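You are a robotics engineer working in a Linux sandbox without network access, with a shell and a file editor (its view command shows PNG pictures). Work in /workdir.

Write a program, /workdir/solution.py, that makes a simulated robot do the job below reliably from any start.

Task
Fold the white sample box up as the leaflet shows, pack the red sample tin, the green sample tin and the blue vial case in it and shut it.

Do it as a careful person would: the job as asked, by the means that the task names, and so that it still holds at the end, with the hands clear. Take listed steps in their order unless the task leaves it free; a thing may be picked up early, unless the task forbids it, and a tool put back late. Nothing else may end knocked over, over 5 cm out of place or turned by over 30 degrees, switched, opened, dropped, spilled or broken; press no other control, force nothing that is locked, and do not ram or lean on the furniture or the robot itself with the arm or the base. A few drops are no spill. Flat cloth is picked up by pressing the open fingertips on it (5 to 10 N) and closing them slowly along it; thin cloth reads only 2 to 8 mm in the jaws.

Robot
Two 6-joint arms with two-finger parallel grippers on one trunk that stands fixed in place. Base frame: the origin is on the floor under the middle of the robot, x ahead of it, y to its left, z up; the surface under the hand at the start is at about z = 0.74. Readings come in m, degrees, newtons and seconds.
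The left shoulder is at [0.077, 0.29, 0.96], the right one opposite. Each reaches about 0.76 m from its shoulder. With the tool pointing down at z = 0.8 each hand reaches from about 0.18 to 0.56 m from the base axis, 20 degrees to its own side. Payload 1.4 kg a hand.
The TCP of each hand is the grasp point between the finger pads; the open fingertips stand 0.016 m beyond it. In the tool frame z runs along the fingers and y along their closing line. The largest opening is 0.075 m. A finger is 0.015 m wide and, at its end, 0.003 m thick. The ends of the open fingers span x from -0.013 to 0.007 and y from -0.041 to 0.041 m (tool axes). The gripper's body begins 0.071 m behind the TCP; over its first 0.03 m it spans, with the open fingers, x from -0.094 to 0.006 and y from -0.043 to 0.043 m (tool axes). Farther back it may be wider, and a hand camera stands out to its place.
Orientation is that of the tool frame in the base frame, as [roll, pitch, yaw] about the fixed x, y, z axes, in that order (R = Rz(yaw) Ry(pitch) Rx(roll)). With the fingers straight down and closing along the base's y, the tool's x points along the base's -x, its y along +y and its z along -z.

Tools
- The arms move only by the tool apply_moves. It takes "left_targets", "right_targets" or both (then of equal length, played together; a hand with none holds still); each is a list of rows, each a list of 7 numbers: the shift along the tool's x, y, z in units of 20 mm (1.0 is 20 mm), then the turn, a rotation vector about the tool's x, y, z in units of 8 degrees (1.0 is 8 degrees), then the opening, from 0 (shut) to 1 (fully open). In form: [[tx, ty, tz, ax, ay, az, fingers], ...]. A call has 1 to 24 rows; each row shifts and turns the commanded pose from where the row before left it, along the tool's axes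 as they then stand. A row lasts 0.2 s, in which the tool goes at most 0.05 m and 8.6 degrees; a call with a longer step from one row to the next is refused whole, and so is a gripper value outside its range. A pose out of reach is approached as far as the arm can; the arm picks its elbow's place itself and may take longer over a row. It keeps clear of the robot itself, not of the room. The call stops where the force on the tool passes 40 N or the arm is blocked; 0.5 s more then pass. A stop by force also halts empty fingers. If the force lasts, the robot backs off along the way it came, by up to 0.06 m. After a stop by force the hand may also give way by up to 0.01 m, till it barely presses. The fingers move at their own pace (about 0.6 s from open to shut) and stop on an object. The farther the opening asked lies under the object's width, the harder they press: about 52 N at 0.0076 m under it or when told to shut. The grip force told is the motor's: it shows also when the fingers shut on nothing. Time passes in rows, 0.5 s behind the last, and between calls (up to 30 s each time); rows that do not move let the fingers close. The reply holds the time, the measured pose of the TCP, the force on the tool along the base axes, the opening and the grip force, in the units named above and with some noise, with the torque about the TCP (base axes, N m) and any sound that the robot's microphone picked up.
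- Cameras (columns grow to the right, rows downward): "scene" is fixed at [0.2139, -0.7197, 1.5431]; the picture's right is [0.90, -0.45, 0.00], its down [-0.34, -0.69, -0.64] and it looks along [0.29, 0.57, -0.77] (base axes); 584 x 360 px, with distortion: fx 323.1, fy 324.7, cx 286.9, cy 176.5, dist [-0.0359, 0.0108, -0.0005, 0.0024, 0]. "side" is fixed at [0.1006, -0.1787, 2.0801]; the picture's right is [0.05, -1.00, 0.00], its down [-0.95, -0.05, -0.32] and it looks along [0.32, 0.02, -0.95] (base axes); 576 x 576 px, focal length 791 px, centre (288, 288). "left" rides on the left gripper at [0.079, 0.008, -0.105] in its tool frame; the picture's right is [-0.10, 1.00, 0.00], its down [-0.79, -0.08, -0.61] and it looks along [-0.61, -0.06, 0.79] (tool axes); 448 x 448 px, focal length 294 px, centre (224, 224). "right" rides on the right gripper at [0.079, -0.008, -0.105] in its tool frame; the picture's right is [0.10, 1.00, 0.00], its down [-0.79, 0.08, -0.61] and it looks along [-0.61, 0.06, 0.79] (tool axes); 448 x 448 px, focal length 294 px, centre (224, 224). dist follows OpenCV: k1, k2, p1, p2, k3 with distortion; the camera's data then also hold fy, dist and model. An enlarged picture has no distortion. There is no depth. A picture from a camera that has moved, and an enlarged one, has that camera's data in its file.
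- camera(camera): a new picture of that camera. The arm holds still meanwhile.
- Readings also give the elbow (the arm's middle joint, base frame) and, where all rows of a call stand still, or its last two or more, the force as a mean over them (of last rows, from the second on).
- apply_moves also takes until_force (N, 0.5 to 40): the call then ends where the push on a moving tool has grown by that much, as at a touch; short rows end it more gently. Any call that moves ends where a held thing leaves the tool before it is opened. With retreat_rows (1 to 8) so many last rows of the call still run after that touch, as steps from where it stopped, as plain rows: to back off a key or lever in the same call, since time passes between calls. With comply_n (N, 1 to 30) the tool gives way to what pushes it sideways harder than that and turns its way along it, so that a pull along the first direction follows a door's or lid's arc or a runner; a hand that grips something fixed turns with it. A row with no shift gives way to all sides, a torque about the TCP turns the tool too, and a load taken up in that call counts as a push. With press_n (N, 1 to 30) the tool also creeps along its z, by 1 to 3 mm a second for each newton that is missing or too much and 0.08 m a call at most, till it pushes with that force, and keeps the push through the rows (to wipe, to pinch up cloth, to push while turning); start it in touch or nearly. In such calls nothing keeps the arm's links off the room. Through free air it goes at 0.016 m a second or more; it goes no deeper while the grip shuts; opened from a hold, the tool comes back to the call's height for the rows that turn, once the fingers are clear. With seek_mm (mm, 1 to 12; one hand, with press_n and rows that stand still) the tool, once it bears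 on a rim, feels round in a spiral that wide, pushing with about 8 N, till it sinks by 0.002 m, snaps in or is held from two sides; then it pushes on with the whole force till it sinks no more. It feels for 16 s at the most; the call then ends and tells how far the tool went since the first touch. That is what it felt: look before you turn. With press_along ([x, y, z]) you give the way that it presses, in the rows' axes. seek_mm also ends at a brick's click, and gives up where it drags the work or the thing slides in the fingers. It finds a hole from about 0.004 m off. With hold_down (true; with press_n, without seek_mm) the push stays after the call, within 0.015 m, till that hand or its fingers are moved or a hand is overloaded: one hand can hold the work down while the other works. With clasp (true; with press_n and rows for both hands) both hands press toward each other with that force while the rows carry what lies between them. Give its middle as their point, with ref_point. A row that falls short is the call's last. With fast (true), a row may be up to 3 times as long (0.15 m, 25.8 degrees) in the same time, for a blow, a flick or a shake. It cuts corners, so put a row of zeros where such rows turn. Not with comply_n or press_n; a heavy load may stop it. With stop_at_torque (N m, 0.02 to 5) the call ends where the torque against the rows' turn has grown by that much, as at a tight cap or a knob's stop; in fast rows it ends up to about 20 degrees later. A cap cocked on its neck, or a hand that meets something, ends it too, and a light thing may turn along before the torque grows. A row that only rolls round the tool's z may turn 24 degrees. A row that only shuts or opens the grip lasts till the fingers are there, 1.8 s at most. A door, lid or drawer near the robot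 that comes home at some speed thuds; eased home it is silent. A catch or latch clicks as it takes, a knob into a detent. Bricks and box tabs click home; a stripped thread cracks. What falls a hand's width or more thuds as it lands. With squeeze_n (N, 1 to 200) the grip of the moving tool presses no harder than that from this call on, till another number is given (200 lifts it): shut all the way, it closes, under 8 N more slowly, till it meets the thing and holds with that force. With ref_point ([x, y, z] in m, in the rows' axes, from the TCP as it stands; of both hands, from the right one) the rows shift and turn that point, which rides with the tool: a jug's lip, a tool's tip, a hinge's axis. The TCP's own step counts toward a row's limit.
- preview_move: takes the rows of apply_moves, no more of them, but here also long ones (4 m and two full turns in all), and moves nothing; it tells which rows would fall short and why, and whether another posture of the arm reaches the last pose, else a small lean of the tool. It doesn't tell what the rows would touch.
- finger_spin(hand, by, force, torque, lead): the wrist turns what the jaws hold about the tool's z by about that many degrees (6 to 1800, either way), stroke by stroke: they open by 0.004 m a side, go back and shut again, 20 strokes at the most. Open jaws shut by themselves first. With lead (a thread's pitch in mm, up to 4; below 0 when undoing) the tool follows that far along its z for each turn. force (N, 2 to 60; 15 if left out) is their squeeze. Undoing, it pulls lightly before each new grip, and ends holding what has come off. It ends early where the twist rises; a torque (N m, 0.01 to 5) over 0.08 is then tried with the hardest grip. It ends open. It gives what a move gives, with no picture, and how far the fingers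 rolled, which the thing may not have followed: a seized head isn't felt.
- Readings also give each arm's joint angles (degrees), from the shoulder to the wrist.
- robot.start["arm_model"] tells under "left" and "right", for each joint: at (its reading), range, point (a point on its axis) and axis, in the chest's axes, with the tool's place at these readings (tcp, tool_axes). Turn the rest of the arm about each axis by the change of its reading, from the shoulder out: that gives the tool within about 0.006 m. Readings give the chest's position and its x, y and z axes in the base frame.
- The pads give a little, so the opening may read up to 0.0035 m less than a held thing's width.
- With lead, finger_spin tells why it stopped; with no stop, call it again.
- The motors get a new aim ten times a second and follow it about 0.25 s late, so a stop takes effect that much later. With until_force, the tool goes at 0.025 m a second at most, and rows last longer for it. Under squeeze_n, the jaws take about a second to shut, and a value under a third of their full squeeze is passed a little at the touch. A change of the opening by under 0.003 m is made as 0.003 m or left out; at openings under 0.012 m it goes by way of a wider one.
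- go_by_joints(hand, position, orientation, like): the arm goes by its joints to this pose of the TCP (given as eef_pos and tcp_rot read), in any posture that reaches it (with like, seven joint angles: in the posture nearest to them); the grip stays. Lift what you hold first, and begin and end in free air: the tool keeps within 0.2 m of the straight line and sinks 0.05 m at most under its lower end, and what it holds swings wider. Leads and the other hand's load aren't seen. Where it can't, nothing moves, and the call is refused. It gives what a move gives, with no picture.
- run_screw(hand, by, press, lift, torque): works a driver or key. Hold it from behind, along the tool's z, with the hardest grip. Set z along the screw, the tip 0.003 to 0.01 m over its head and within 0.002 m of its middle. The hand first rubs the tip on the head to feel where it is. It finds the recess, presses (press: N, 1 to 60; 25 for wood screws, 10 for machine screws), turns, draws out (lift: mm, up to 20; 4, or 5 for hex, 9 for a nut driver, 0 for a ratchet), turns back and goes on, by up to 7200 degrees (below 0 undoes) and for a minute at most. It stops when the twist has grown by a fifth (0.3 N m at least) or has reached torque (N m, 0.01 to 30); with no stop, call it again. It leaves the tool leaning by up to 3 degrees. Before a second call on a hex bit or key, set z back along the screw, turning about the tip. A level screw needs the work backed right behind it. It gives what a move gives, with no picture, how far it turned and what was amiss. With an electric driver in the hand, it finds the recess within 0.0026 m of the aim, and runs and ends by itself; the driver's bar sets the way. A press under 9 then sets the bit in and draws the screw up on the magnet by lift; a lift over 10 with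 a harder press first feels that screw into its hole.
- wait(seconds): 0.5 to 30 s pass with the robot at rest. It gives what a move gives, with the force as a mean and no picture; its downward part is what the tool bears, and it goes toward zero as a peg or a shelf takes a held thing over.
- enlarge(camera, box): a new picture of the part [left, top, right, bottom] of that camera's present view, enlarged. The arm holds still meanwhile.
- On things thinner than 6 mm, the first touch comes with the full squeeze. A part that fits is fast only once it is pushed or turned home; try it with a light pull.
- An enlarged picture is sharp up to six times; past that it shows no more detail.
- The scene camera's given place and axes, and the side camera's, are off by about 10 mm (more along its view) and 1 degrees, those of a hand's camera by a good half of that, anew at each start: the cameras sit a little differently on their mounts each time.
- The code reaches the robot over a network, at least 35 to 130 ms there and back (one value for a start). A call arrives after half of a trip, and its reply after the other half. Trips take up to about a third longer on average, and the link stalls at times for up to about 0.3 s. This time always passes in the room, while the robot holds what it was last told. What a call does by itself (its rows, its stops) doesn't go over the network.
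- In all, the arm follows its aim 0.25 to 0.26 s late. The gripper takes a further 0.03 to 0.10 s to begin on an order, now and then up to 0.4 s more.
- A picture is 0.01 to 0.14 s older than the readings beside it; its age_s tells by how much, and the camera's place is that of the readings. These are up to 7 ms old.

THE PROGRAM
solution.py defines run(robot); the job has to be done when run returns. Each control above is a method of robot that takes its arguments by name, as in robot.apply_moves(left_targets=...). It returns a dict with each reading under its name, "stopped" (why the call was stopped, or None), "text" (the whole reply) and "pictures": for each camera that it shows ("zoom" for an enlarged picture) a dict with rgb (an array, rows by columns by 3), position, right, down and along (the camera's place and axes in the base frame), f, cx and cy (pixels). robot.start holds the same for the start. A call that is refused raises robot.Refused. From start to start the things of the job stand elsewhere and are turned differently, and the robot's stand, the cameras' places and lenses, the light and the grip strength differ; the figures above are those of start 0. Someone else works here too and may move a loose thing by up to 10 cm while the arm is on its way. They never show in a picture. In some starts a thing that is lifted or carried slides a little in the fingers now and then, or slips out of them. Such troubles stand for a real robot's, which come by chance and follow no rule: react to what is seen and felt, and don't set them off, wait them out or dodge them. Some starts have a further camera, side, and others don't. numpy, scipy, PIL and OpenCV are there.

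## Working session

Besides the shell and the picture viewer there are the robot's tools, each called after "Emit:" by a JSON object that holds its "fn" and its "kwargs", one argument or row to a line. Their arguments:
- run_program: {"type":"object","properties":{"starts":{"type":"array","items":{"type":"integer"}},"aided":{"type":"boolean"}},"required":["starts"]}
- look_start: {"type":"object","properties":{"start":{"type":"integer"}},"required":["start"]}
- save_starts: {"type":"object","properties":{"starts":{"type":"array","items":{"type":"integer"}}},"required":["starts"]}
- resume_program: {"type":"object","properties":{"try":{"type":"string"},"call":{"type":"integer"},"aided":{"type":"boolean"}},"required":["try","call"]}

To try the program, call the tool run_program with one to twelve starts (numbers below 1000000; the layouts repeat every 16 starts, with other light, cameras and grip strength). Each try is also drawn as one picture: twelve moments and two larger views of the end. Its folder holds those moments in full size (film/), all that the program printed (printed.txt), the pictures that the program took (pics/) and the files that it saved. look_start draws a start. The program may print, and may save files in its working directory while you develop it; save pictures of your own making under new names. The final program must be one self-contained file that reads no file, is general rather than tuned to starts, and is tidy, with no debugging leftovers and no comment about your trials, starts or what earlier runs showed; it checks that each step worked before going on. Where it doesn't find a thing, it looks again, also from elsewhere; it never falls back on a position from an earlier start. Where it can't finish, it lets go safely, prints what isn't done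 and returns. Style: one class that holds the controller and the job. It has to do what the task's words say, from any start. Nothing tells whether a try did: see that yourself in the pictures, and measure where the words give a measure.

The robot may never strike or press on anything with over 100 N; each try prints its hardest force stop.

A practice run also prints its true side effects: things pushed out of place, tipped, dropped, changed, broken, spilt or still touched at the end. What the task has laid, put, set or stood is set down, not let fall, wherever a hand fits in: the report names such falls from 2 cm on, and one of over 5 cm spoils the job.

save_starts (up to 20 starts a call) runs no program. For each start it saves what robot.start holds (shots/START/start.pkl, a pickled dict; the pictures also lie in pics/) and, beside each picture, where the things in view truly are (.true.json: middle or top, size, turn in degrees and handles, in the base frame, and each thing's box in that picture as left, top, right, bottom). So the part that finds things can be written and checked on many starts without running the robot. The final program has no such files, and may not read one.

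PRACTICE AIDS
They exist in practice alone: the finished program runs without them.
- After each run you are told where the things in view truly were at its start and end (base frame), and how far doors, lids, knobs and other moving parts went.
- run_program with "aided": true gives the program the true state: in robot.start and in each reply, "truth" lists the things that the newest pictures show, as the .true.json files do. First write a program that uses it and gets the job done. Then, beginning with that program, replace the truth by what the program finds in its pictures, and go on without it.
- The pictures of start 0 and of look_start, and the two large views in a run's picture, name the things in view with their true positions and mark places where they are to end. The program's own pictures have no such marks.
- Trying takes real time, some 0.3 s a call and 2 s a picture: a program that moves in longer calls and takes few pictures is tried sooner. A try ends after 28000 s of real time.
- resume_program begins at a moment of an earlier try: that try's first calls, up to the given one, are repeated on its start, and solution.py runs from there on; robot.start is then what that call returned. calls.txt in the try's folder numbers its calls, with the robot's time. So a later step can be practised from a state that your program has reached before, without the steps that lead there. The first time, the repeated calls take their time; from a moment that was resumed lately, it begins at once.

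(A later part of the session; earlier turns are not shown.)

```bash
cd /workdir && cat src/d_fold.py src/e_lid.py
```

```text
    # ------------------------------------------------------------ holding and moving the blank

    def hold(self, hand, spot, turn, force=17):
        """Has a hand's shut fingers press the card down at spot, unless they do so already."""
        if self.arms[hand].holds != spot:
            self.lift_off(hand)
            self.approach(hand, vec(*spot, 65), turn, 0)
            self.move({hand: [vec(*spot, 25), *landing(vec(*spot, CARD + 1), push(z=-force))]}, step=15)
            self.arms[hand].holds = spot

    def lift_off(self, hand):
        """Takes a hand's load off and raises it above the box's walls."""
        place = self.aim(hand)[0]
        self.arms[hand].holds = None
        if place[2] < 65:
            self.move({hand: [(None, None, None, push()), vec(*place[:2], 72)]}, step=35, rest=1)

    def park(self, hand):
        """Takes a hand out of the other's way."""
        place, turn = self.to_box(PARKED[hand], DOWN)
        self.lift_off(hand)
        if norm(self.aim(hand)[0] - place) > 25:
            self.move({hand: [(self.aim(hand)[0] + 30 * UP, None, None, push()), (place, turn, FULL_OPENING)]}, step=40, swing=8.3)

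    def slide(self, goal):
        """Slides the box toward goal (x, y in the base frame) under the right hand's open fingertips."""
        if norm(goal[:2] - self.mean[:2]) < 10:
            return True
        self.park(LEFT)
        turn = tool(-self.mean[3])
        for spot in (vec(0, -20, CARD), vec(-30, -30, CARD), vec(-50, -35, CARD), vec(0, -180, CARD)):
            if self.leeway(RIGHT, (spot, turn), (spot + vec(*(goal[:2] - self.mean[:2]), 0) @ self.box_frame()[1], turn)) > 4:
                break
        self.approach(RIGHT, spot + 65 * UP, turn, FULL_OPENING)
        shift = vec(*(goal[:2] - self.mean[:2]), 0) @ self.box_frame()[1]
        along = shift / norm(shift)
        self.move({RIGHT: [spot + 25 * UP, *landing(spot, push(z=-14))]}, step=15)
        landed = self.tip(RIGHT)[0]
        self.move({RIGHT: [(None, None, None, push(*(6 * along[:2]), -14)), spot + shift + 8 * along]}, step=12, rest=1)
        moved = self.tip(RIGHT)[0] - landed
        self.trace(RIGHT, 'slid')
        self.move({RIGHT: [(landed * UP + (landed + moved) * (1 - UP), None, None, push(z=-8))]})
        self.lift_off(RIGHT)
        self.mean[:2] += (self.box_frame()[1] @ moved)[:2]
        self.loosen_box(4 + .08 * norm(shift), 2 + .03 * norm(shift))
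        return self.look(RIGHT).good and norm(goal[:2] - self.mean[:2]) < 14

    def carry(self, side, goal):
        """Takes the box by a raised side wall and slides it to goal (x, y, yaw in the base frame)."""
        start = self.mean[[0, 1, 3]]
        if norm(goal[:2] - start[:2]) < 10 and abs(goal[2] - start[2]) < 4:
            return True
        self.park(LEFT)
        out, place, turn = rz(CREASES[side][1])[:, 0], vec(*CREASES[side][0], 22), tool(90) @ ry(-12)
        self.approach(RIGHT, place + 6 * out + 50 * UP, turn, 60, {side: 4})
        self.move({RIGHT: [place + 6 * out, (place + 2 * out, None, 25), (place, None, 0)]}, step=12, rest=4, squeeze_n=45)
        self.trace(RIGHT, 'gripped')
        if self.width(RIGHT) > .8:
            start = self.mean[[0, 1, 3]]
            poses = np.linspace(start, goal, int(max(norm(goal[:2] - start[:2]) / 15, abs(goal[2] - start[2]) / 3)) + 2)[1:]
            self.loosen_box(5, 2)
            self.move({RIGHT: [self.to_box(vec(x, y, self.mean[2]) + rz(yaw) @ (place + 2 * UP), rz(yaw) @ turn)
                               for x, y, yaw in poses]}, rest=2)
            self.mean[[0, 1, 3]] = goal
        self.move({RIGHT: [(place + 3 * out, None, 20), (place + 8 * out, None, 50), (), place + 8 * out + 60 * UP]},
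                  rest=1, squeeze_n=200)
        self.gauge(RIGHT, side, 60)
        return norm(goal[:2] - self.mean[:2]) < 16 and abs(goal[2] - self.mean[3]) < 6

    # ------------------------------------------------------------ folding

    def pinch(self, name):
        """Lifts a flat panel's edge well off the table with one hand.

        One pad is closed against the panel's edge while the other fingertip, pressed on the card, slides
        just over the crease. The hand then rolls about the crease and takes the panel along.
        """
        if self.folds[name] > 14:
            return True
        hand, other = (LEFT, RIGHT) if name == 'inner' else (RIGHT, LEFT)
        spot, outward, length = CREASES[name]
        out, hinge, span = rz(outward)[:, 0], vec(*spot, CARD), length - 5

        def station(inset, lean, width, opening=None, force=19, share=1., inward=0):
            along = out * cos(lean) + UP * sin(lean)
            return (hinge - inset * out + along * width / 2, tool((outward + 90) % 180, lean, outward) @ ry(-skew),
                    opening or width, push(*(-force * UP - inward * along), at=-along * width / 2 * share))

        for roll, skew in ((54, 0), (54, 8), (50, 8), (50, 16), (46, 16), (46, 24), (42, 24), (38, 24)):
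            if self.leeway(hand, station(10, -3, length + 15), station(-3, roll, span)) > 4:
                break
        self.park(other)
        for tilt in (-2, -.5, -3.5):
            down = station(10, tilt, length + 15, share=.2)
            self.approach(hand, down[0] + 55 * UP, down[1], FULL_OPENING, {name: 3}, height=85 if tilt == -2 else 55)
            self.move({hand: [(down[0] + 25 * UP, *down[1:3]), *landing(down[0], down[3])]}, step=15)
            self.move({hand: [station(min(10, width - length + 2), tilt, width, share=.2)
                              for width in np.linspace(length + 15, span, 6)[1:]]}, rest=1)
            self.move({hand: [station(-3, tilt, span, span + 4, share=.7)]}, rest=1)
            self.move({hand: [station(-3, tilt, span, span - 8, share=.7, inward=4)]}, rest=4, squeeze_n=10)
            self.trace(hand, f'bite {name} {roll} {skew} {tilt}')
            lean = 0
            if self.width(hand) > length - 7.5 and self.grip(hand) > 4:
                lean = roll
                self.move({hand: [station(-3, part, span, span - 8, inward=4) for part in np.linspace(tilt, roll, 25)[1:]]})
                self.call('wait', seconds=1.5)
                self.trace(hand, 'roll')
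            held = lean and self.grip(hand) > 3.5
            self.move({hand: [station(-5, lean, span + 8, FULL_OPENING, 10), station(-5, lean, FULL_OPENING, force=10),
                              station(-5, lean / 2, FULL_OPENING, force=0), (down[0] + 60 * UP, down[1])]},
                      step=35, swing=8, rest=1, squeeze_n=200)
            self.loosen_box(4, 1)
            self.folds[name] = set_angle(roll) - 2 if held else min(lean, 10)
            if self.gauge(hand, name) > (14 if held else 18):
                return True
        return False

    def sweep(self, name):
        """Pushes a lifted panel far over with the right hand's shut fingers, sets the crease and eases it back."""
        way, (_, outward, length) = SWEEPS[name], CREASES[name]
        if self.folds[name] >= way.least:
            return True
        if not self.pinch(name):
            return False
        self.hold(LEFT, *way.holder)
        out, hinge = rz(outward)[:, 0], vec(*way.spot, CARD / 2)

        def station(fold, share=1):
            along, normal = out * cos(fold) + UP * sin(fold), out * sin(fold) - UP * cos(fold)
            force = (np.interp(fold, (60, 90, 163), (2.5, 4.5, 7.5)) + way.extra * np.clip((fold - 135) / 20, 0, 1.3)) * share
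            force *= np.clip((fold - angle) / max(10, angle - 20), 0, 1)
            if fold < 90:
                depth = np.interp(fold, (45, 75), (np.clip(length * sin(angle) / 2, 6, 10), 10))
                return hinge + length * along + CARD / 2 * normal - depth * UP + way.offset * out, way.turn, 0, push(*(-force * out))
            return (hinge + (length - 10) * along + (CARD / 2 + way.offset * sin(fold)) * normal,
                    rot(np.cross(UP, out) * np.interp(fold, (90, 135), (0, way.lean))) @ way.turn, 0, push(*(-force * normal)))

        angle = self.folds[name]
        self.approach(RIGHT, station(angle)[0] + 22 * out + 55 * UP, way.turn, 0, {name: 4})
        angle = self.folds[name]
        start, peak = station(angle)[0], min(way.peak + 5 * (angle > way.least - 12), 166)
        self.move({RIGHT: [start + 22 * out + 16 * UP, start + 17 * out + 8 * UP, start + 12 * out + 3 * UP,
                           start + 5 * out + UP]}, step=12, rest=1)
        self.trace(RIGHT, 'low')
        sag = np.clip(start[2] + 1 - self.tip(RIGHT)[0][2], -3, 5) * UP
        folds = np.linspace(angle, peak, int((peak - angle) / 9) + 2)
        self.move({RIGHT: [(station(fold)[0] + sag * (fold < angle + 25), *station(fold)[1:]) for fold in folds]}, step=8)
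        self.call('wait', seconds=4.5)
        self.trace(RIGHT, 'peak')
        back = set_angle(peak) - 20
        self.move({RIGHT: [*(station(fold, 0) for fold in np.linspace(peak, back, 7)), station(back)[0] + 8 * out + 50 * UP]},
                  step=15, rest=1)
        self.loosen_box(3, 1.5)
        self.folds[name] = set_angle(peak) + 3
        ears = [ear for ear in NAMES if PANELS[ear][0] == name]
        self.folds.update({ear: min(self.folds[ear], -30) for ear in ears if self.folds[ear] < 20})
        return self.gauge(RIGHT, name, min(angle, 20), **dict.fromkeys(ears, 8)) >= way.least

    def fold_ear(self, which, end):
        """Takes an ear by its faces and turns it in about its crease, while the side wall stays upright."""
        side, ear = which + ' side', f'{which} {end} ear'
        across, along = 1 if which == 'far' else -1, 1 if end == 'front' else -1
        hand, peak, least = (LEFT, 154, 83) if end == 'front' else (RIGHT, 160, 88)
        if self.folds[ear] >= least:
            return True
        peak += 5 * (self.folds[ear] > least - 12)
        if hand == LEFT:
            self.lift_off(LEFT)
            self.hold(RIGHT, (0, -30), tool(0, 30, 70))
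        else:
            self.hold(LEFT, *ON_BASE)

        def spot(fold, radius=38):
            return vec(across * (86.5 - radius * sin(fold)), along * (78.2 + radius * cos(fold)), 31)

        def station(fold, opening):
            return spot(fold), tool(across * along * (fold - 90)) @ ry(-14 * (across > 0) * fold / peak), opening

        def beside():
            """Where the open jaws come down round the ear."""
            if self.folds[ear] > first:
                return spot(self.folds[ear])
            inward = spot(first + 1) - spot(first - 1)
            return spot(self.folds[ear], 40) + 8 * inward / norm(inward)

        first = next((fold for fold in (0, 8, 16) if self.leeway(hand, station(fold, 0)) > 4), 24)
        self.approach(hand, beside() + 50 * UP, station(max(first, self.folds[ear]), 0)[1], 54, {side: 3, ear: 8})
        around, first = beside(), max(first, self.folds[ear])
        self.move({hand: [(around + 25 * UP, station(first, 0)[1]), around + 8 * UP, around]}, step=12, rest=1)
        self.move({hand: [((around + spot(first)) / 2, None, 30), station(first, 12)]}, step=8, rest=1)
        self.clench(hand, 0, 18)
        self.trace(hand, 'ear held')
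        if self.width(hand) > 1.8:
            self.move({hand: [station(fold, 0) for fold in np.linspace(first, peak, 18)[1:]]}, swing=8)
            self.call('wait', seconds=4)
            self.trace(hand, 'ear peak')
            self.move({hand: [station(fold, 0) for fold in np.linspace(peak, set_angle(peak) + 3, 8)[1:]]}, swing=8)
            self.folds[ear] = set_angle(peak)
        place = self.aim(hand)[0]
        self.move({hand: [(None, None, 25), (), place + 30 * UP, (place + 60 * UP, None, 50)]}, rest=1, squeeze_n=200)
        self.loosen_box(2, 1)
        return self.gauge(hand, ear, -30, **{side: 2}) >= least

    def roll_front(self):
        """Raises the front wall by its inner wall, rolls that over the ears and presses the tabs home."""
        across, turn = -58, tool(0, 26, 180)

        def station(front, top, inner, depth, opening, force):
            """One fingertip on the inner wall's outer face, the other that opening farther forward."""
            frame, total = panel_frames({'front': front, 'top': top, 'inner': inner})['inner'], front + top + inner
            if total < 90:
                place, along = frame[0] @ vec(across, 185, 0) + frame[1] + vec(0, 3.5, -depth), vec(0, -1, 0)
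            else:
                place, along = frame[0] @ vec(across, 183.9 - depth, 0) + frame[1], vec(0, -sin(total), cos(total))
                place = place + vec(0, np.interp(total, (150, 210), (3, 0)), 0)
            opening = opening if opening > 0 else 83.1 - opening - place[1]
            return place + (0, opening / 2, 0), turn, opening, push(*(force * along))

        self.lift_off(LEFT)
        self.hold(RIGHT, (-40, -10), tool(0, 30, 80))
        self.approach(LEFT, vec(across, 198, 70), turn, 0, {'inner': 4})
        lifted = self.folds['inner']
        grip = np.clip(46.4 * sin(lifted) / 2, 6, 10)
        path = [station(97 * part, 13 * min(1, 3 * part), lifted + (58 - lifted) * part, np.interp(part, (.2, .5), (grip, 10)),
                        np.interp(part, (.15, .75), (.1, 58)), 3) for part in np.linspace(0, 1, 17)]
        start = path[0][0]
        self.move({LEFT: [start + (0, 20, 16), start + (0, 16, 8), start + (0, 11, 3), start + (0, 5, 1)]}, step=12, rest=1, squeeze_n=200)
        self.trace(LEFT, 'low')
        self.move({LEFT: path}, step=10)
        self.trace(LEFT, 'over')
        self.move({LEFT: [station(front, 13, inner, 9, -gap, force) for front, inner, gap, force in (
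            (96, 70, 14, 4), (96, 80, 12, 4), (96, 90, 10, 5), (94, 100, 8, 6), (94, 110, 6, 7), (94, 120, 4, 7))]}, step=8, rest=1)
        self.trace(LEFT, 'down')
        self.move({LEFT: [(vec(across, 73, 24), turn, 22, push(z=-5))]}, rest=1)
        heard = self.move({LEFT: [(vec(across, 78, 24), turn, 0, push(z=-3))]}, rest=4)
        self.trace(LEFT, 'squeezed')
        heard += self.move({LEFT: [(None, None, 13)]}, rest=3)
        # The gripper's body now lies over the middle of the ridge and presses it down.
        for height, force in ((20, 6), (16, 12), (14, 18), (12, 24), (12, 24), (11, 26), (10, 28)):
            heard += self.move({LEFT: [(vec(across, 76, height), turn, 13, push(z=-force, at=(110, 0, 35)))]}, step=6, rest=2)
            if force > 20:
                heard += self.move({LEFT: [(None, None, 0)]}, rest=4) + self.move({LEFT: [(None, None, 13)]}, rest=3)
            self.trace(LEFT, 'pressed')
            if heard.count('click') >= 2:
                break
        self.move({LEFT: [(None, None, 30, push())]}, rest=2)
        self.move({LEFT: [self.aim(LEFT)[0] + 60 * UP]})
        self.loosen_box(3, 1.5)
        if heard.count('click') < 2:
            return False
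        self.folds.update(dict.fromkeys(('front', 'top', 'inner', 'far side', 'near side', 'far front ear', 'near front ear'), 89.5))
        return True

    # ------------------------------------------------------------ the lid

    @staticmethod
    def on_lid(name, distance, back, lid, flap=0):
        """A point on the outer face of the lid or its flap, that far from the crease, and the face's inward normal."""
        turn, shift = panel_frames({'back': back, 'lid': lid, 'flap': flap})[name]
        return turn @ vec(0, PANELS[name][1][1] - distance, 0) + shift, turn[:, 2]

    def lift_lid(self, peak=48):
        """Takes the upright flap by its faces and lifts the lid and the back wall about the base's crease."""
        def station(back, opening, force=0, distance=19):
            place, inward = self.on_lid('flap', distance, back, 0, flap)
            return (place + CARD / 2 * inward, tool(0, 90 - flap - back, 90), opening, push(*(force * rx(-back) @ vec(0, -3, 1))))

        if self.folds['back'] > 11:
            return True
        self.hold(LEFT, (0, 5), tool(0, 30, -70))
        flap = self.folds['flap']
        self.approach(RIGHT, *station(0, 40, distance=75)[:3], {'flap': 3})
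        flap = self.folds['flap']
        self.move({RIGHT: [station(0, 40, distance=30), station(0, 40), station(0, 14)]}, step=12, rest=1)
        self.clench(RIGHT, 0, 20)
        self.trace(RIGHT, 'flap held')
        rest = 0
        if self.width(RIGHT) > 1.8:
            rest = set_angle(peak)
            self.move({RIGHT: [station(back, 0, 1) for back in np.linspace(0, peak, 13)[1:]]}, rest=2)
            self.trace(RIGHT, 'lifted')
            self.move({RIGHT: [station(back, 0) for back in np.linspace(peak, rest, 6)[1:]]})
        self.move({RIGHT: [station(rest, 30), (), station(rest, 30, distance=80)]}, rest=1, squeeze_n=200)
        self.folds['back'] = max(rest - 5, 0)
        return self.gauge(RIGHT, 'back', 0, lid=2, flap=3) > 11

    def raise_lid(self):
        """Pushes the lifted lid over the upright from behind, sets both its creases and eases it back."""
        def station(angle, force=0, gap=0):
            place, inward = self.on_lid('lid', 130, min(angle, 90), max(angle - 90, 0))
            return place - (3 + gap + 20 * sin(max(53 - angle, 0))) * inward, tool(0, 50, 90), 0, push(*(force * inward))

        if not self.lift_lid():
            return False
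        self.hold(LEFT, (0, 5), tool(0, 30, -70))
        rest = self.folds['back'] + self.folds['lid']
        start = station(rest, gap=12)
        self.travel({RIGHT: (start[0] + (0, -60, 30), *start[1:3])}, height=130 + rest)
        self.move({RIGHT: [start[0] + (0, -35, 5), start, *(station(angle, .8) for angle in np.linspace(rest, 120, 18))]})
        self.call('wait', seconds=4)
        self.trace(RIGHT, 'peak')
        self.move({RIGHT: [*(station(angle) for angle in np.linspace(114, 48, 10)), station(48)[0] + (0, -50, 0),
                           (BEHIND_LID, tool(0, 45, 90), FULL_OPENING)]}, rest=1)
        self.folds.update(back=43, lid=12)
        self.lift_off(LEFT)
        self.travel({LEFT: (vec(0, 20, 150), tool(0, 35, -90), FULL_OPENING)})
        return self.gauge(LEFT, 'back', 0, lid=4) > 32

    def swing_lid(self):
        """The right hand's open jaws bring the lid over till one fingertip is on it and the other behind the back wall."""
        def jaws(back, lid, force, gap=0):
            place, inward = self.on_lid('lid', 57, back, lid)
            return (place - gap * inward - FULL_OPENING / 2 * vec(0, cos(45), sin(45)), tool(0, 45, 90), FULL_OPENING,
                    push(*(force * inward)))

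        def stop(force, gap=0):
            return vec(0, 85 + gap, 28), tool(0, 45, -90), 0, push(y=-force)

        self.approach(LEFT, stop(0, 15)[0] + 60 * UP, *stop(0)[1:3], {'back': 5, 'lid': 4})
        back, lid = self.folds['back'], self.folds['lid']
        start = jaws(back, lid, 0, 24)
        self.move({RIGHT: [(vec(0, *self.aim(RIGHT)[0][1:]), *start[1:3])]})
        self.move({LEFT: [stop(0, 15), stop(0, 5), stop(0)], RIGHT: [start[0] + (0, -40, 15), start[0] + (0, -15, 0), start]}, rest=1)
        self.trace(RIGHT, 'behind')
        for way in ([(fold, lid, 1.5) for fold in np.linspace(back, 90, 8)], [(90, fold, 2) for fold in np.linspace(lid, 62, 8)]):
            stations = [jaws(*pose) for pose in way]
            self.move({RIGHT: stations, LEFT: [stop(station[3][1] / 2) for station in stations]}, step=10, rest=1)
            self.trace(RIGHT, 'over')
        self.move({RIGHT: [self.aim(RIGHT)[0] + (0, 4, 0)]}, rest=1)
        self.folds.update({'back': 90, 'lid': 60, 'far back ear': 91, 'near back ear': 91})
        self.move({LEFT: [stop(0, 30), vec(0, 125, 135)]}, rest=1)
        self.loosen_box(4, 1.5)
        fit = self.look(LEFT, {'lid': 5, 'flap': 4}, [{'lid': fold} for fold in (60, 48, 72, 36)])
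        return fit.good and 42 < self.folds['lid'] < 72

    def tuck_flap(self):
        """The left hand takes the lid's front corner between its fingertips, bends the flap in and leads it into the box."""
        rest, lid = self.folds['flap'], self.folds['lid']
        backing = self.aim(RIGHT)[3]

        def corner(fold, flap, gap=0):
            upper, down = self.on_lid('lid', 122, 90, fold)
            lower, inward = self.on_lid('flap', 24, 90, fold, flap)
            span = lower - upper - gap / 2 * inward
            return (upper + span / 2 - gap * down, tool(0, max(np.degrees(np.arctan2(-span[2], span[1])), -6), -90), norm(span),
                    push(*(.11 * max(flap - rest, 0) * inward + (gap == 0) * down)))

        first, middle = corner(lid, rest, 16), max(lid, 65)
        self.move({LEFT: [self.aim(LEFT)[0] + 30 * UP, (first[0] + (0, 10, 20), *first[1:3]), first, corner(lid, rest, 7)]},
                  step=15, rest=1)
        self.trace(LEFT, 'near')
        for way in ([(lid, rest), ((lid + middle) / 2, rest + 5), (middle, rest + 10)],
                    [(middle, flap) for flap in np.linspace(rest + 15, 110, 5)],
                    [(fold, 110) for fold in (70, 73, 76)], [(78, 110), (80, 107), (82, 102)]):
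            stations = [corner(*pose) for pose in way]
            self.move({LEFT: stations, RIGHT: [(None, None, None, backing + push(y=-station[3][1])) for station in stations]},
                      step=8, rest=1)
            self.trace(LEFT, 'tuck')
        upper = self.on_lid('lid', 122, 90, 82)[0]
        self.move({LEFT: [(upper + (0, 18, 0), tool(0), 36, push(z=-1))], RIGHT: [(None, None, None, backing)]}, rest=1)
        self.trace(LEFT, 'above')
        # One fingertip comes to rest on the front wall's ridge, so the other leaves the lid flush with it.
        self.move({LEFT: [(vec(0, 58, height), tool(0), 36, push(z=-force)) for height, force in ((66, 1), (59, 2), (53, 3), (51, 6))]},
                  step=8, rest=1)
        self.trace(LEFT, 'pressed')
        self.move({RIGHT: [(self.aim(RIGHT)[0] + (0, -60, 30), None, None, push()), BEHIND_LID]})
        self.call('wait', seconds=3)
        self.trace(LEFT, 'pressed')
        self.move({LEFT: [(None, None, None, push()), vec(0, 70, 90), (vec(0, 125, 135), tool(0, 45, -90), 0)]})

    def shut_lid(self):
        """Shuts the lid with its wings and flap inside, and sees that it stays so."""
        before = {name: self.folds[name] for name in ('back', 'lid', 'flap')}
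        if self.swing_lid():
            self.tuck_flap()
        else:
            self.move({RIGHT: [(self.aim(RIGHT)[0] + (0, -60, 0), None, None, push()), BEHIND_LID]})
        self.call('wait', seconds=3)
        self.loosen_box(5, 2)
        self.folds.update(back=88, lid=92, flap=86)
        sprung = [{'back': 86, 'lid': 80}, {'back': 85, 'lid': 66, 'flap': before['flap']}, {**before, 'back': 75, 'lid': 52},
                  {**before, 'back': 56, 'lid': 45}, {**before, 'back': 52, 'lid': 28}]
        fit = self.look(LEFT, {'back': 3, 'lid': 3}, [{}, *sprung])
        if not fit.good:
            raise Mishap('the lid cannot be made out')
        return self.folds['back'] > 80 and self.folds['back'] + self.folds['lid'] > 174
```

```bash
cd /workdir && cat src/f_items.py src/g_job.py src/x_dbg.py
```

```text
    # ------------------------------------------------------------ the items

    def note_items(self, view, turn, eye):
        """Notes where the items lie that a picture shows; turn and eye are its camera's in the base frame."""
        seen = {}
        for name in ITEMS:
            found = find_item(view, name, turn, eye - self.mean[2] * UP)
            if found and self.edge - 15 < found.place[0] < 750 and -450 < found.place[1] < 430:
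                seen[name] = found
                old = self.items.get(name)
                if old is None or found.misfit < 3 or norm(found.place - old.place) > 60:
                    self.items[name] = found
        self.trace(LEFT, seen)
        return seen

    def see_items(self):
        view, q = self.snap(LEFT)
        return self.note_items(view, *self.camera_pose(LEFT, q))

    def seek(self, names):
        """Looks for items from one place after another, and lastly with the fixed cameras."""
        for name in names:
            self.items.pop(name, None)
        for vantage in VANTAGES:
            self.travel({LEFT: (*self.to_box(vantage, DOWN), FULL_OPENING)})
            self.see_items()
            if all(name in self.items and self.items[name].misfit < 3 for name in names):
                return True
        for view in self.fixed_views():
            if any(name not in self.items for name in names):
                self.note_items(view, view.turn, view.eye)
        return all(name in self.items for name in names)

    def item_place(self, name):
        """Where an item lies in the box's frame, and its outline there."""
        found = self.items[name]
        place, turn = self.to_box(vec(*found.place[:2], self.mean[2]), rz(found.yaw))
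        return place, place[:2] + ITEMS[name].outline @ turn[:2, :2].T

    def in_box(self, name):
        return self.folds['front'] > 60 and (np.abs(self.item_place(name)[0][:2]) < 80).all()

    def packed(self, name):
        """Whether an item lies flat on the box's floor, clear of where the wings and the flap come down."""
        outline, found = self.item_place(name)[1], self.items[name]
        return (np.abs(outline + (0, 2)) < (72, 64)).all() and found.misfit < 3 and found.place[2] < 11

    def clearance(self, name, points):
        """How far points in the box's frame stay from the other items."""
        outlines = [self.item_place(other)[1].astype(np.float32) for other in self.items if other != name]
        return min((-cv2.pointPolygonTest(outline, tuple(map(float, point[:2])), True) for outline in outlines for point in points),
                   default=99)

    def grasp_for(self, name):
        """The best place, turn and opening for taking an item from straight above; None if it is too far for that."""
        item, place, best = ITEMS[name], self.item_place(name)[0], (-np.inf, None)
        if item.outline is RIM:
            yaws = np.arange(-90, 91, 15)
        else:
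            yaws = (self.items[name].yaw - self.mean[3]) % 180 + vec(0, -180)
        for yaw in yaws:
            for opening in (FULL_OPENING, item.width + 12):
                fingers = np.array([place + rz(yaw) @ vec(x, side * (opening / 2 + y), 0)
                                    for side in (1, -1) for x in (-7, 20) for y in (0, 9)])
                room = self.clearance(name, fingers)
                if self.in_box(name):
                    room = min(room, (vec(85, 75) - 10 - np.abs(fingers[:, :2])).min())
                merit = min(room, 8) + opening / 30 - abs(yaw + self.mean[3]) / 60
                if merit > best[0] and self.leeway(LEFT, (place, tool(yaw)), (place + 70 * UP, tool(yaw))) > 3:
                    best = merit, (place + (1 + CARD * self.in_box(name)) * UP, tool(yaw), opening)
        return best[1]

    def touch_for(self, name):
        """The place, turn and opening for setting the fingertips on the top of an item, however far it lies."""
        place, way = self.item_place(name)[0] + ITEM_HEIGHT * UP, self.items[name].place[:2] - SHOULDER
        toward = np.degrees(np.arctan2(way[1], way[0])) - self.mean[3]
        turns = [tool(toward + 75, lean, toward) for lean in range(10, 61, 5)]
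        return place, next((turn for turn in turns if self.leeway(LEFT, (place, turn), (place + 65 * UP, turn)) > 5), turns[-1]), 0

    def hover(self, name):
        """Brings the open hand over an item and looks, till the item lies where it was believed to."""
        for _ in range(5):
            if name not in self.items and not self.seek([name]):
                break
            before = self.items[name]
            place, turn, _ = self.grasp_for(name) or self.touch_for(name)
            self.travel({LEFT: (place + 65 * UP, turn, FULL_OPENING)})
            found = self.see_items().get(name)
            if found is None:
                del self.items[name]
                continue
            self.items[name] = found
            turned = 0 if ITEMS[name].outline is RIM else abs((found.yaw - before.yaw + 90) % 180 - 90)
            if norm((found.place - before.place)[:2]) < (22 if found.misfit < 3 else 6) and turned < 25:
                return
        raise Mishap(f'the {name} is not found')

    def waiting_spot(self, name, poses, sliding=False):
        """A spot (base frame) within reach that is clear of the other items and of the box at these poses."""
        start, radius = self.items[name].place[:2], 25 if ITEMS[name].outline is RIM else 40

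        def merit(spot):
            way = np.linspace(start, spot, 12)[1:] if sliding else spot[None]
            room = self.clearance(name, self.to_box(flat(way, TABLE), DOWN)[0]) - radius
            return min(room, 22) + min(self.room_left(spot, poses) - 24, 0) - norm(spot - start) / 60

        rows = (WAITING_ROW,) if self.folds['front'] < 60 else (WAITING_ROW, WAITING_ROW - 35, WAITING_ROW - 70)
        return max((vec(x, y) for x in np.arange(max(self.edge + 20 + radius, 280), 600, 8) for y in rows
                    if norm(vec(x, y) - SHOULDER) < 462), key=merit)

    def room_left(self, point, poses):
        """How far a point (base frame) stays from the room that the box takes up at these poses."""
        room = ROOM if self.folds['front'] < 60 else np.minimum(ROOM, np.float32((180, 130)))
        return min(-cv2.pointPolygonTest(room, tuple(map(float, (point - pose[:2]) @ rz(pose[2])[:2, :2])), True) for pose in poses)

    def draw_near(self, name, poses):
        """Slides an item that is too far to be grasped to a waiting spot, under the shut fingertips."""
        place, turn, _ = self.touch_for(name)
        spot = self.waiting_spot(name, poses, sliding=True)
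        goal = self.to_box(vec(*spot, self.mean[2] + ITEM_HEIGHT), DOWN)[0]
        along = (goal - place) / norm(goal - place)
        self.move({LEFT: [(place + 40 * UP, turn, 0), place + 20 * UP, *landing(place, push(z=-10))]}, step=12)
        self.trace(LEFT, 'on item')
        self.move({LEFT: [(None, None, None, push(*(4 * along[:2]), -10)), goal]}, step=14, rest=1)
        self.trace(LEFT, 'drawn')
        reached = self.tip(LEFT)[0]
        self.move({LEFT: [(vec(*reached[:2], ITEM_HEIGHT), None, None, push(z=-5))]})
        self.lift_off(LEFT)
        self.items[name].place = self.to_base(reached, DOWN)[0] * (1, 1, 0)

    def pick(self, name):
        """Takes the item under the open hand and lifts it just clear of the others."""
        place, turn, opening = self.grasp_for(name)
        self.move({LEFT: [(place + 45 * UP, turn, opening), place + 25 * UP, *landing(place, push(z=-3))]}, step=12, rest=1)
        self.clench(LEFT, 0, 40)
        self.trace(LEFT, 'picked')
        if not self.has(name):
            self.move({LEFT: [(None, None, opening), (), ()]}, squeeze_n=200)
            self.lift_off(LEFT)
            return False
        self.held = name
        self.move({LEFT: [(None, None, None, push()), place + 28 * UP]}, step=12)
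        return True

    def has(self, name):
        return abs(self.width(LEFT) - ITEMS[name].width + 1) < 6 and self.grip(LEFT) > 10

    def set_down(self, place, turn):
        """Lowers the held item till it stands, lets go of it and raises the hand; False if it has slipped out."""
        name, kept = self.held, self.has(self.held)
        if kept:
            self.move({LEFT: [(place + 26 * UP, turn), place + 16 * UP, *landing(place, push(z=-3))]}, step=10, rest=1)
            self.trace(LEFT, 'set down')
            kept = self.has(name)
        self.held = None
        place, turn = self.aim(LEFT)[:2]
        self.move({LEFT: [(None, None, ITEMS[name].width + 9, push()), (), (), place + 14 * UP, place + 32 * UP,
                          (vec(*place[:2], 72), None)]}, step=14, squeeze_n=200)
        self.move({LEFT: [(None, None, FULL_OPENING)]}, rest=2)
        self.items[name].place = self.to_base(place, turn)[0] * (1, 1, 0)
        if name not in self.see_items():
            del self.items[name]
        return kept

    def clear_away(self, name, poses):
        """Sees to it that an item lies out of the way of the box at these poses."""
        def clear():
            return min(self.room_left(point, poses) for point in self.items[name].place[:2]
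                       + ITEMS[name].outline @ rz(self.items[name].yaw)[:2, :2].T) > 0

        if name in self.items and clear():
            return True
        self.hover(name)
        if clear():
            return True
        if self.grasp_for(name) is None:
            self.draw_near(name, poses)
            self.hover(name)
        elif self.pick(name):
            goal, turn = self.to_box(vec(*self.waiting_spot(name, poses), self.mean[2] + 1), DOWN)
            self.move({LEFT: [(goal + 28 * UP, turn)]}, rest=1)
            self.set_down(goal, turn)
        return name in self.items and clear()

    def pack(self, name):
        """Sets an item down on its spot in the box."""
        item = ITEMS[name]
        self.hover(name)
        if self.packed(name) and norm(self.item_place(name)[0][:2] - item.spot) < 12:
            return True
        if self.grasp_for(name) is None:
            self.draw_near(name, [self.mean[[0, 1, 3]]])
            self.hover(name)
        if self.grasp_for(name) is None or not self.pick(name):
            return False
        start, spot = self.aim(LEFT)[0], vec(*item.spot, CARD + 1)
        turn = max((tool(90), tool(-90)), key=lambda turn: self.leeway(LEFT, (spot, turn)))
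        before = vec(spot[0], 145, 28) if start[1] > 145 else start
        self.move({LEFT: [(before, turn if start[1] > 145 else None), vec(*before[:2], 61), (vec(*spot[:2], 61), turn)]}, rest=2)
        if self.has(name):
            fit, arm = self.look(LEFT), self.arms[LEFT]
            if not fit.good:
                raise Mishap('the box is not where it was')
            found = find_item(fit.view, name, DOWN @ arm.mount.turn, DOWN @ (arm.eye - TIP))
            self.trace(LEFT, {name: found})
            if found and found.misfit < 3:
                spot = spot - turn @ DOWN @ vec(np.clip(found.place[0], -15, 15), 0, 0)
            self.move({LEFT: [vec(*spot[:2], 58)]})
        kept = self.set_down(spot, turn)
        return kept and name in self.items and self.packed(name)

    # ------------------------------------------------------------ the job

    def fixed_views(self):
        return [make_view(self.call('camera', camera=name)['pictures'][name])
                for name in ('side', 'scene') if name in self.cameras]

    def survey(self):
        """Finds the flat blank and the table's edge, and calibrates both hands on the blank."""
        views = self.fixed_views()
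        finds = [(view, *find_blank(view)) for view in views]
        finds = [(view, pose) for view, score, pose in finds if score > .5]
        if not finds:
            self.park(RIGHT)
            self.park(LEFT)
            return False
        self.mean[[0, 1, 3]] = finds[0][1]
        self.cov[:4], self.cov[:, :4] = 0, 0
        self.cov[:4, :4] = np.diag(vec(*[12 if len(finds) > 1 else 25] * 2, 2, 1.5) ** 2)
        margin = max(find_table_edge(*found) for found in finds) if len(finds) == 1 else find_table_edge(*finds[0])
        self.park(LEFT)
        for hand, shoulder, spot, turn in ((RIGHT, SHOULDER * (1, -1), (-20, -40, 90), tool(0)),
                                           (LEFT, SHOULDER, (-30, 130, 120), tool(0, 25, -70))):
            place = self.to_base(vec(*spot), turn)[0]
            place[:2] = shoulder + (place[:2] - shoulder) * min(1, 450 / norm(place[:2] - shoulder))
            self.travel({hand: (*self.to_box(place, turn), FULL_OPENING)}, rest=3)
            if not self.look(hand).good:
                return False
            if hand == RIGHT:
                self.park(RIGHT)
        self.edge = self.mean[0] - margin
        return True

    def plan_route(self):
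        """Which side wall is raised first, where that is done, and where the rest of the box is folded."""
        x, y, yaw = self.mean[[0, 1, 3]]
        bench = vec(max(400, self.edge + 100), -20, 0)
        first = 'near side' if yaw > 3 and x > 385 else 'far side'
        stage = vec(min(x, 440) if first == 'near side' else min(x, bench[0] + 5), max(y, -130), yaw)
        return first, stage, bench

    def recover(self):
        """After a mishap: sets down what is held, raises both hands and takes their true poses as the commanded ones."""
        for hand in self.arms:
            if hand == LEFT and self.held:
                continue
            for rows in ([(None, None, min(self.width(hand) + 15, FULL_OPENING), push()), (), ()],
                         [self.aim(hand)[0] + np.clip(95 - self.tip(hand)[0][2], 10, 80) * UP]):
                with suppress(Mishap):
                    self.move({hand: rows}, squeeze_n=200)
            self.arms[hand].holds = None
            self.take_over(hand)
        if self.held:
            place, turn = self.aim(LEFT)[:2]
            with suppress(Mishap):
                self.set_down(vec(*place[:2], 2), turn)
            self.held = None
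            self.take_over(LEFT)
        self.loosen_box(8, 3)

    def attempt(self, what, step, *arguments, tries=4):
        """Does a step, and does it again till its own check shows that it has worked."""
        trouble = 'its check failed'
        for _ in range(tries):
            try:
                self.trace(None, what)
                if step(*arguments):
                    return
            except Mishap as mishap:
                trouble = mishap
                self.trace(None, f'MISHAP {mishap}')
                self.recover()
        raise Unfinished(f'could not {what}: {trouble}')

    def steps(self):
        """The job's steps in their order: what each is, its method and its arguments."""
        yield 'find the blank', self.survey
        yield 'find the items', self.seek, list(ITEMS)
        first, stage, bench = self.plan_route()
        second = 'far side' if first == 'near side' else 'near side'
        route = [*np.linspace(self.mean[[0, 1, 3]], stage, 6)[2:], *np.linspace(stage, bench, 8)]
        for name in sorted(ITEMS, key=lambda name: norm(self.items[name].place[:2] - SHOULDER)):
            yield f'move the {name} out of the way', self.clear_away, name, route
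        yield 'bring the blank within reach', self.slide, stage
        yield f'raise the {first}', self.sweep, first
        yield 'set the box straight', self.carry, first, bench
        for name in (second, 'near wing', 'far wing', 'flap', 'inner'):
            yield f'break the crease of the {name}', self.pinch, name
        for name in (second, first):
            yield f'raise the {name}', self.sweep, name
        for end in ('back', 'front'):
            for which in ('far', 'near'):
                yield f'fold in the {which} {end} ear', self.fold_ear, which, end
        yield 'roll the front wall over the ears', self.roll_front
        for name in ('near wing', 'far wing', 'flap'):
            yield f'fold the {name}', self.sweep, name
        yield 'raise the lid', self.raise_lid
        for name in ITEMS:
            yield f'pack the {name}', self.pack, name
        yield 'shut the lid', self.shut_lid

    def work(self):
        try:
            for hand in self.arms:
                self.take_over(hand)
            for what, step, *arguments in self.steps():
                self.attempt(what, step, *arguments)
            print('The box is folded, packed and shut.')
        except (Unfinished, self.robot.Refused) as trouble:
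            print(f'Not done: {trouble}; the steps after that were left out.')
        with suppress(Mishap, self.robot.Refused):
            self.recover()


np.set_printoptions(precision=1, suppress=True, linewidth=200)
TRUE_NAMES = {'right side': 'near side', 'left side': 'far side', 'right back ear': 'near back ear', 'left back ear': 'far back ear',
  'right front ear': 'near front ear', 'left front ear': 'far front ear', 'front wall': 'front', 'wall top': 'top', 'inner wall': 'inner',
  'back wall': 'back', 'lid': 'lid', 'right lid wing': 'near wing', 'left lid wing': 'far wing', 'lid flap': 'flap'}
def short(n): return ''.join(w[0] for w in n.split()) if ' ' in n else n
class Dbg(BoxJob):
    n = 0; truth = None
    def call(s, control, **k):
        r = BoxJob.call(s, control, **k); s.n += 1; s.truth = r.get('truth', s.truth)
        if 'left_eef_pos' in r:
            for l in r['text'].split('\n'):
                if l.strip() and not l.startswith(('time_s', 'left_', 'right_', 'chest', 'left joints', 'right joints')): print('   MSG', s.n, l[:200])
            if control == 'apply_moves':
                with open('log.txt', 'a') as f:
                    for h, a in s.arms.items():
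                        q = s.read_joints(h); J = forward(a.chain, q)[2]; qc = inverse(a.chain, *a.command, q, 5)[0]
                        tau = np.degrees(J[:3]).T@r[h+'_wrist_force']/1000+J[3:].T@r[h+'_torque']
                        print(s.n, int(h == RIGHT), *np.round(np.r_[q, qc, tau, a.q, a.drag], 3), file=f)
        return r
    def mark(s, tag):
        import pickle
        d = {k: v for k, v in s.__dict__.items() if k not in ('robot', 'state', 'v0')}
        d['pics0'] = {c: {k: (np.zeros(np.shape(v), np.uint8) if k == 'rgb' else v) for k, v in p.items()} for c, p in getattr(s, 'pics0', None).items()}
        d['state0'] = {k: v for k, v in s.state.items() if k != 'pictures'}
        pickle.dump(d, open(f'mark_{tag}.pkl', 'wb')); print(f'MARK {tag} call {s.n} t={s.state["time_s"]:.0f}')
    @classmethod
    def make(c, robot):
        if 'SAVED' not in globals():
            s = c(robot); s.pics0 = robot.start['pictures']; return s
        import pickle, base64, zlib
        s = c.__new__(c); s.__dict__.update(pickle.loads(zlib.decompress(base64.b64decode(SAVED)))); s.robot = robot; s.state = robot.start
        if 'left_eef_pos' not in s.state: s.call('wait', seconds=.5)
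        return s
    def tfolds(s):
        return {TRUE_NAMES.get(t['name'][17:], t['name'][17:]): t['now'] for t in s.truth or [] if 'now' in t and t['name'].startswith('white sample box')}
    def tbox(s):
        for t in s.truth or []:
            if t['name'] == 'white sample box': return vec(t['centre'][0]*1000, t['centre'][1]*1000, t['centre'][2]*1000-1.5, (t['yaw'] % 360)-180, t['tilt'])
    def from_truth(s):
        s.truth = s.truth or s.robot.start['truth']; b = s.tbox(); s.mean[[0, 1, 3]] = b[[0, 1, 3]]; s.folds.update(s.tfolds())
        s.cov[:4, :] = 0; s.cov[:, :4] = 0; s.cov[:4, :4] = np.diag(vec(1, 1, .5, .5)**2)
    def ang(s):
        b = s.tbox(); o = ' '.join(f'{short(k)}={v:.0f}' for k, v in sorted(s.tfolds().items()) if abs(v) > .7 and (abs(v-89.6) > 1.5 or k in ('lid', 'back', 'flap')))
        return o + ('' if b is None else f' | d {b[:4]-s.mean[:4]} t{b[4]:.0f}'.replace('  ', ' '))
    def say(s, h, tag=''):
        p, R = s.tip(h); a = s.aim(h)
        print(s.n, tag, h[0], p, 'e', p-a[0], 'r', rotvec(R@a[1].T), 'F', vec(*s.state[h+'_wrist_force'])@s.box_frame()[1], 'w', round(s.state[h+'_width']*1000, 1), 'g', round(s.state[h+'_grip_force']), s.ang())
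    def look(s, h, loose=None, guesses=({},)):
        p0, R0 = s.tip(h); f = BoxJob.look(s, h, loose, guesses)
        if f is None: print(s.n, 'look', h, 'no eye'); return f
        p, R = s.tip(h)
        print(s.n, 'look', h[0], 'ok' if f.good else 'BAD', len(f.fitting), '-', len(f.missing), 'dp', p-p0, 'dr', rotvec(R@R0.T), ' '.join(f'{short(k)}={s.folds[k]:.0f}{support(f, k)}' for k in loose or {}))
        im = cv2.resize(np.ascontiguousarray(f.view.rgb[..., ::-1]), None, fx=2, fy=2, interpolation=cv2.INTER_CUBIC)
        for pts, col, r in ((f.found.expected, (0, 0, 255), 6), (f.found.pixels, (0, 255, 0), 4)):
            for u in pts: cv2.circle(im, tuple(int(round(a)) for a in ((u+.5)*2-.5)*4), r, col, -1, cv2.LINE_AA, 2)
        cv2.imwrite(f'fit{s.n:03d}.jpg', im)
        return f
    def zoom(s, cam, p=(0, 0, 20), size=330):
        v = make_view(s.pics0[cam]) if not hasattr(s, 'v0') or cam not in s.v0 else s.v0[cam]
        s.v0 = {**getattr(s, 'v0', {}), cam: v}
        c = (s.to_base(vec(*p), np.eye(3))[0]-v.eye)@v.turn; uv = project(v, c); r = size/2*v.focal[0]/c[2]; uv = np.clip(uv, r, v.size-r)
        return s.call('enlarge', camera=cam, box=[int(uv[0]-r), int(uv[1]-r), int(uv[0]+r), int(uv[1]+r)])
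    def trace(s, h, tag): s.say(h, tag)
    def to_standard(s, S=(395, -50, 0)):
        S = vec(*S); s.from_truth(); y0 = s.mean[3]
        s.travel({LEFT: (s.to_box(vec(330, 300, 900), DOWN)[0], tool(-y0), 75), RIGHT: (vec(-20, -40, 80), tool(-y0), 75)}, rest=3); s.look(RIGHT)
        for it in range(6):
            now = s.mean[[0, 1, 3]]; d = S-now
            if norm(d[:2]) < 10 and abs(d[2]) < 4: break
            s.drag(RIGHT, (0, -45), now+d*(*[min(1, 130/norm(d[:2]))]*2, min(1, 16/abs(d[2]))))
            s.look(RIGHT); print('   box', s.mean[:4], s.ang())
```

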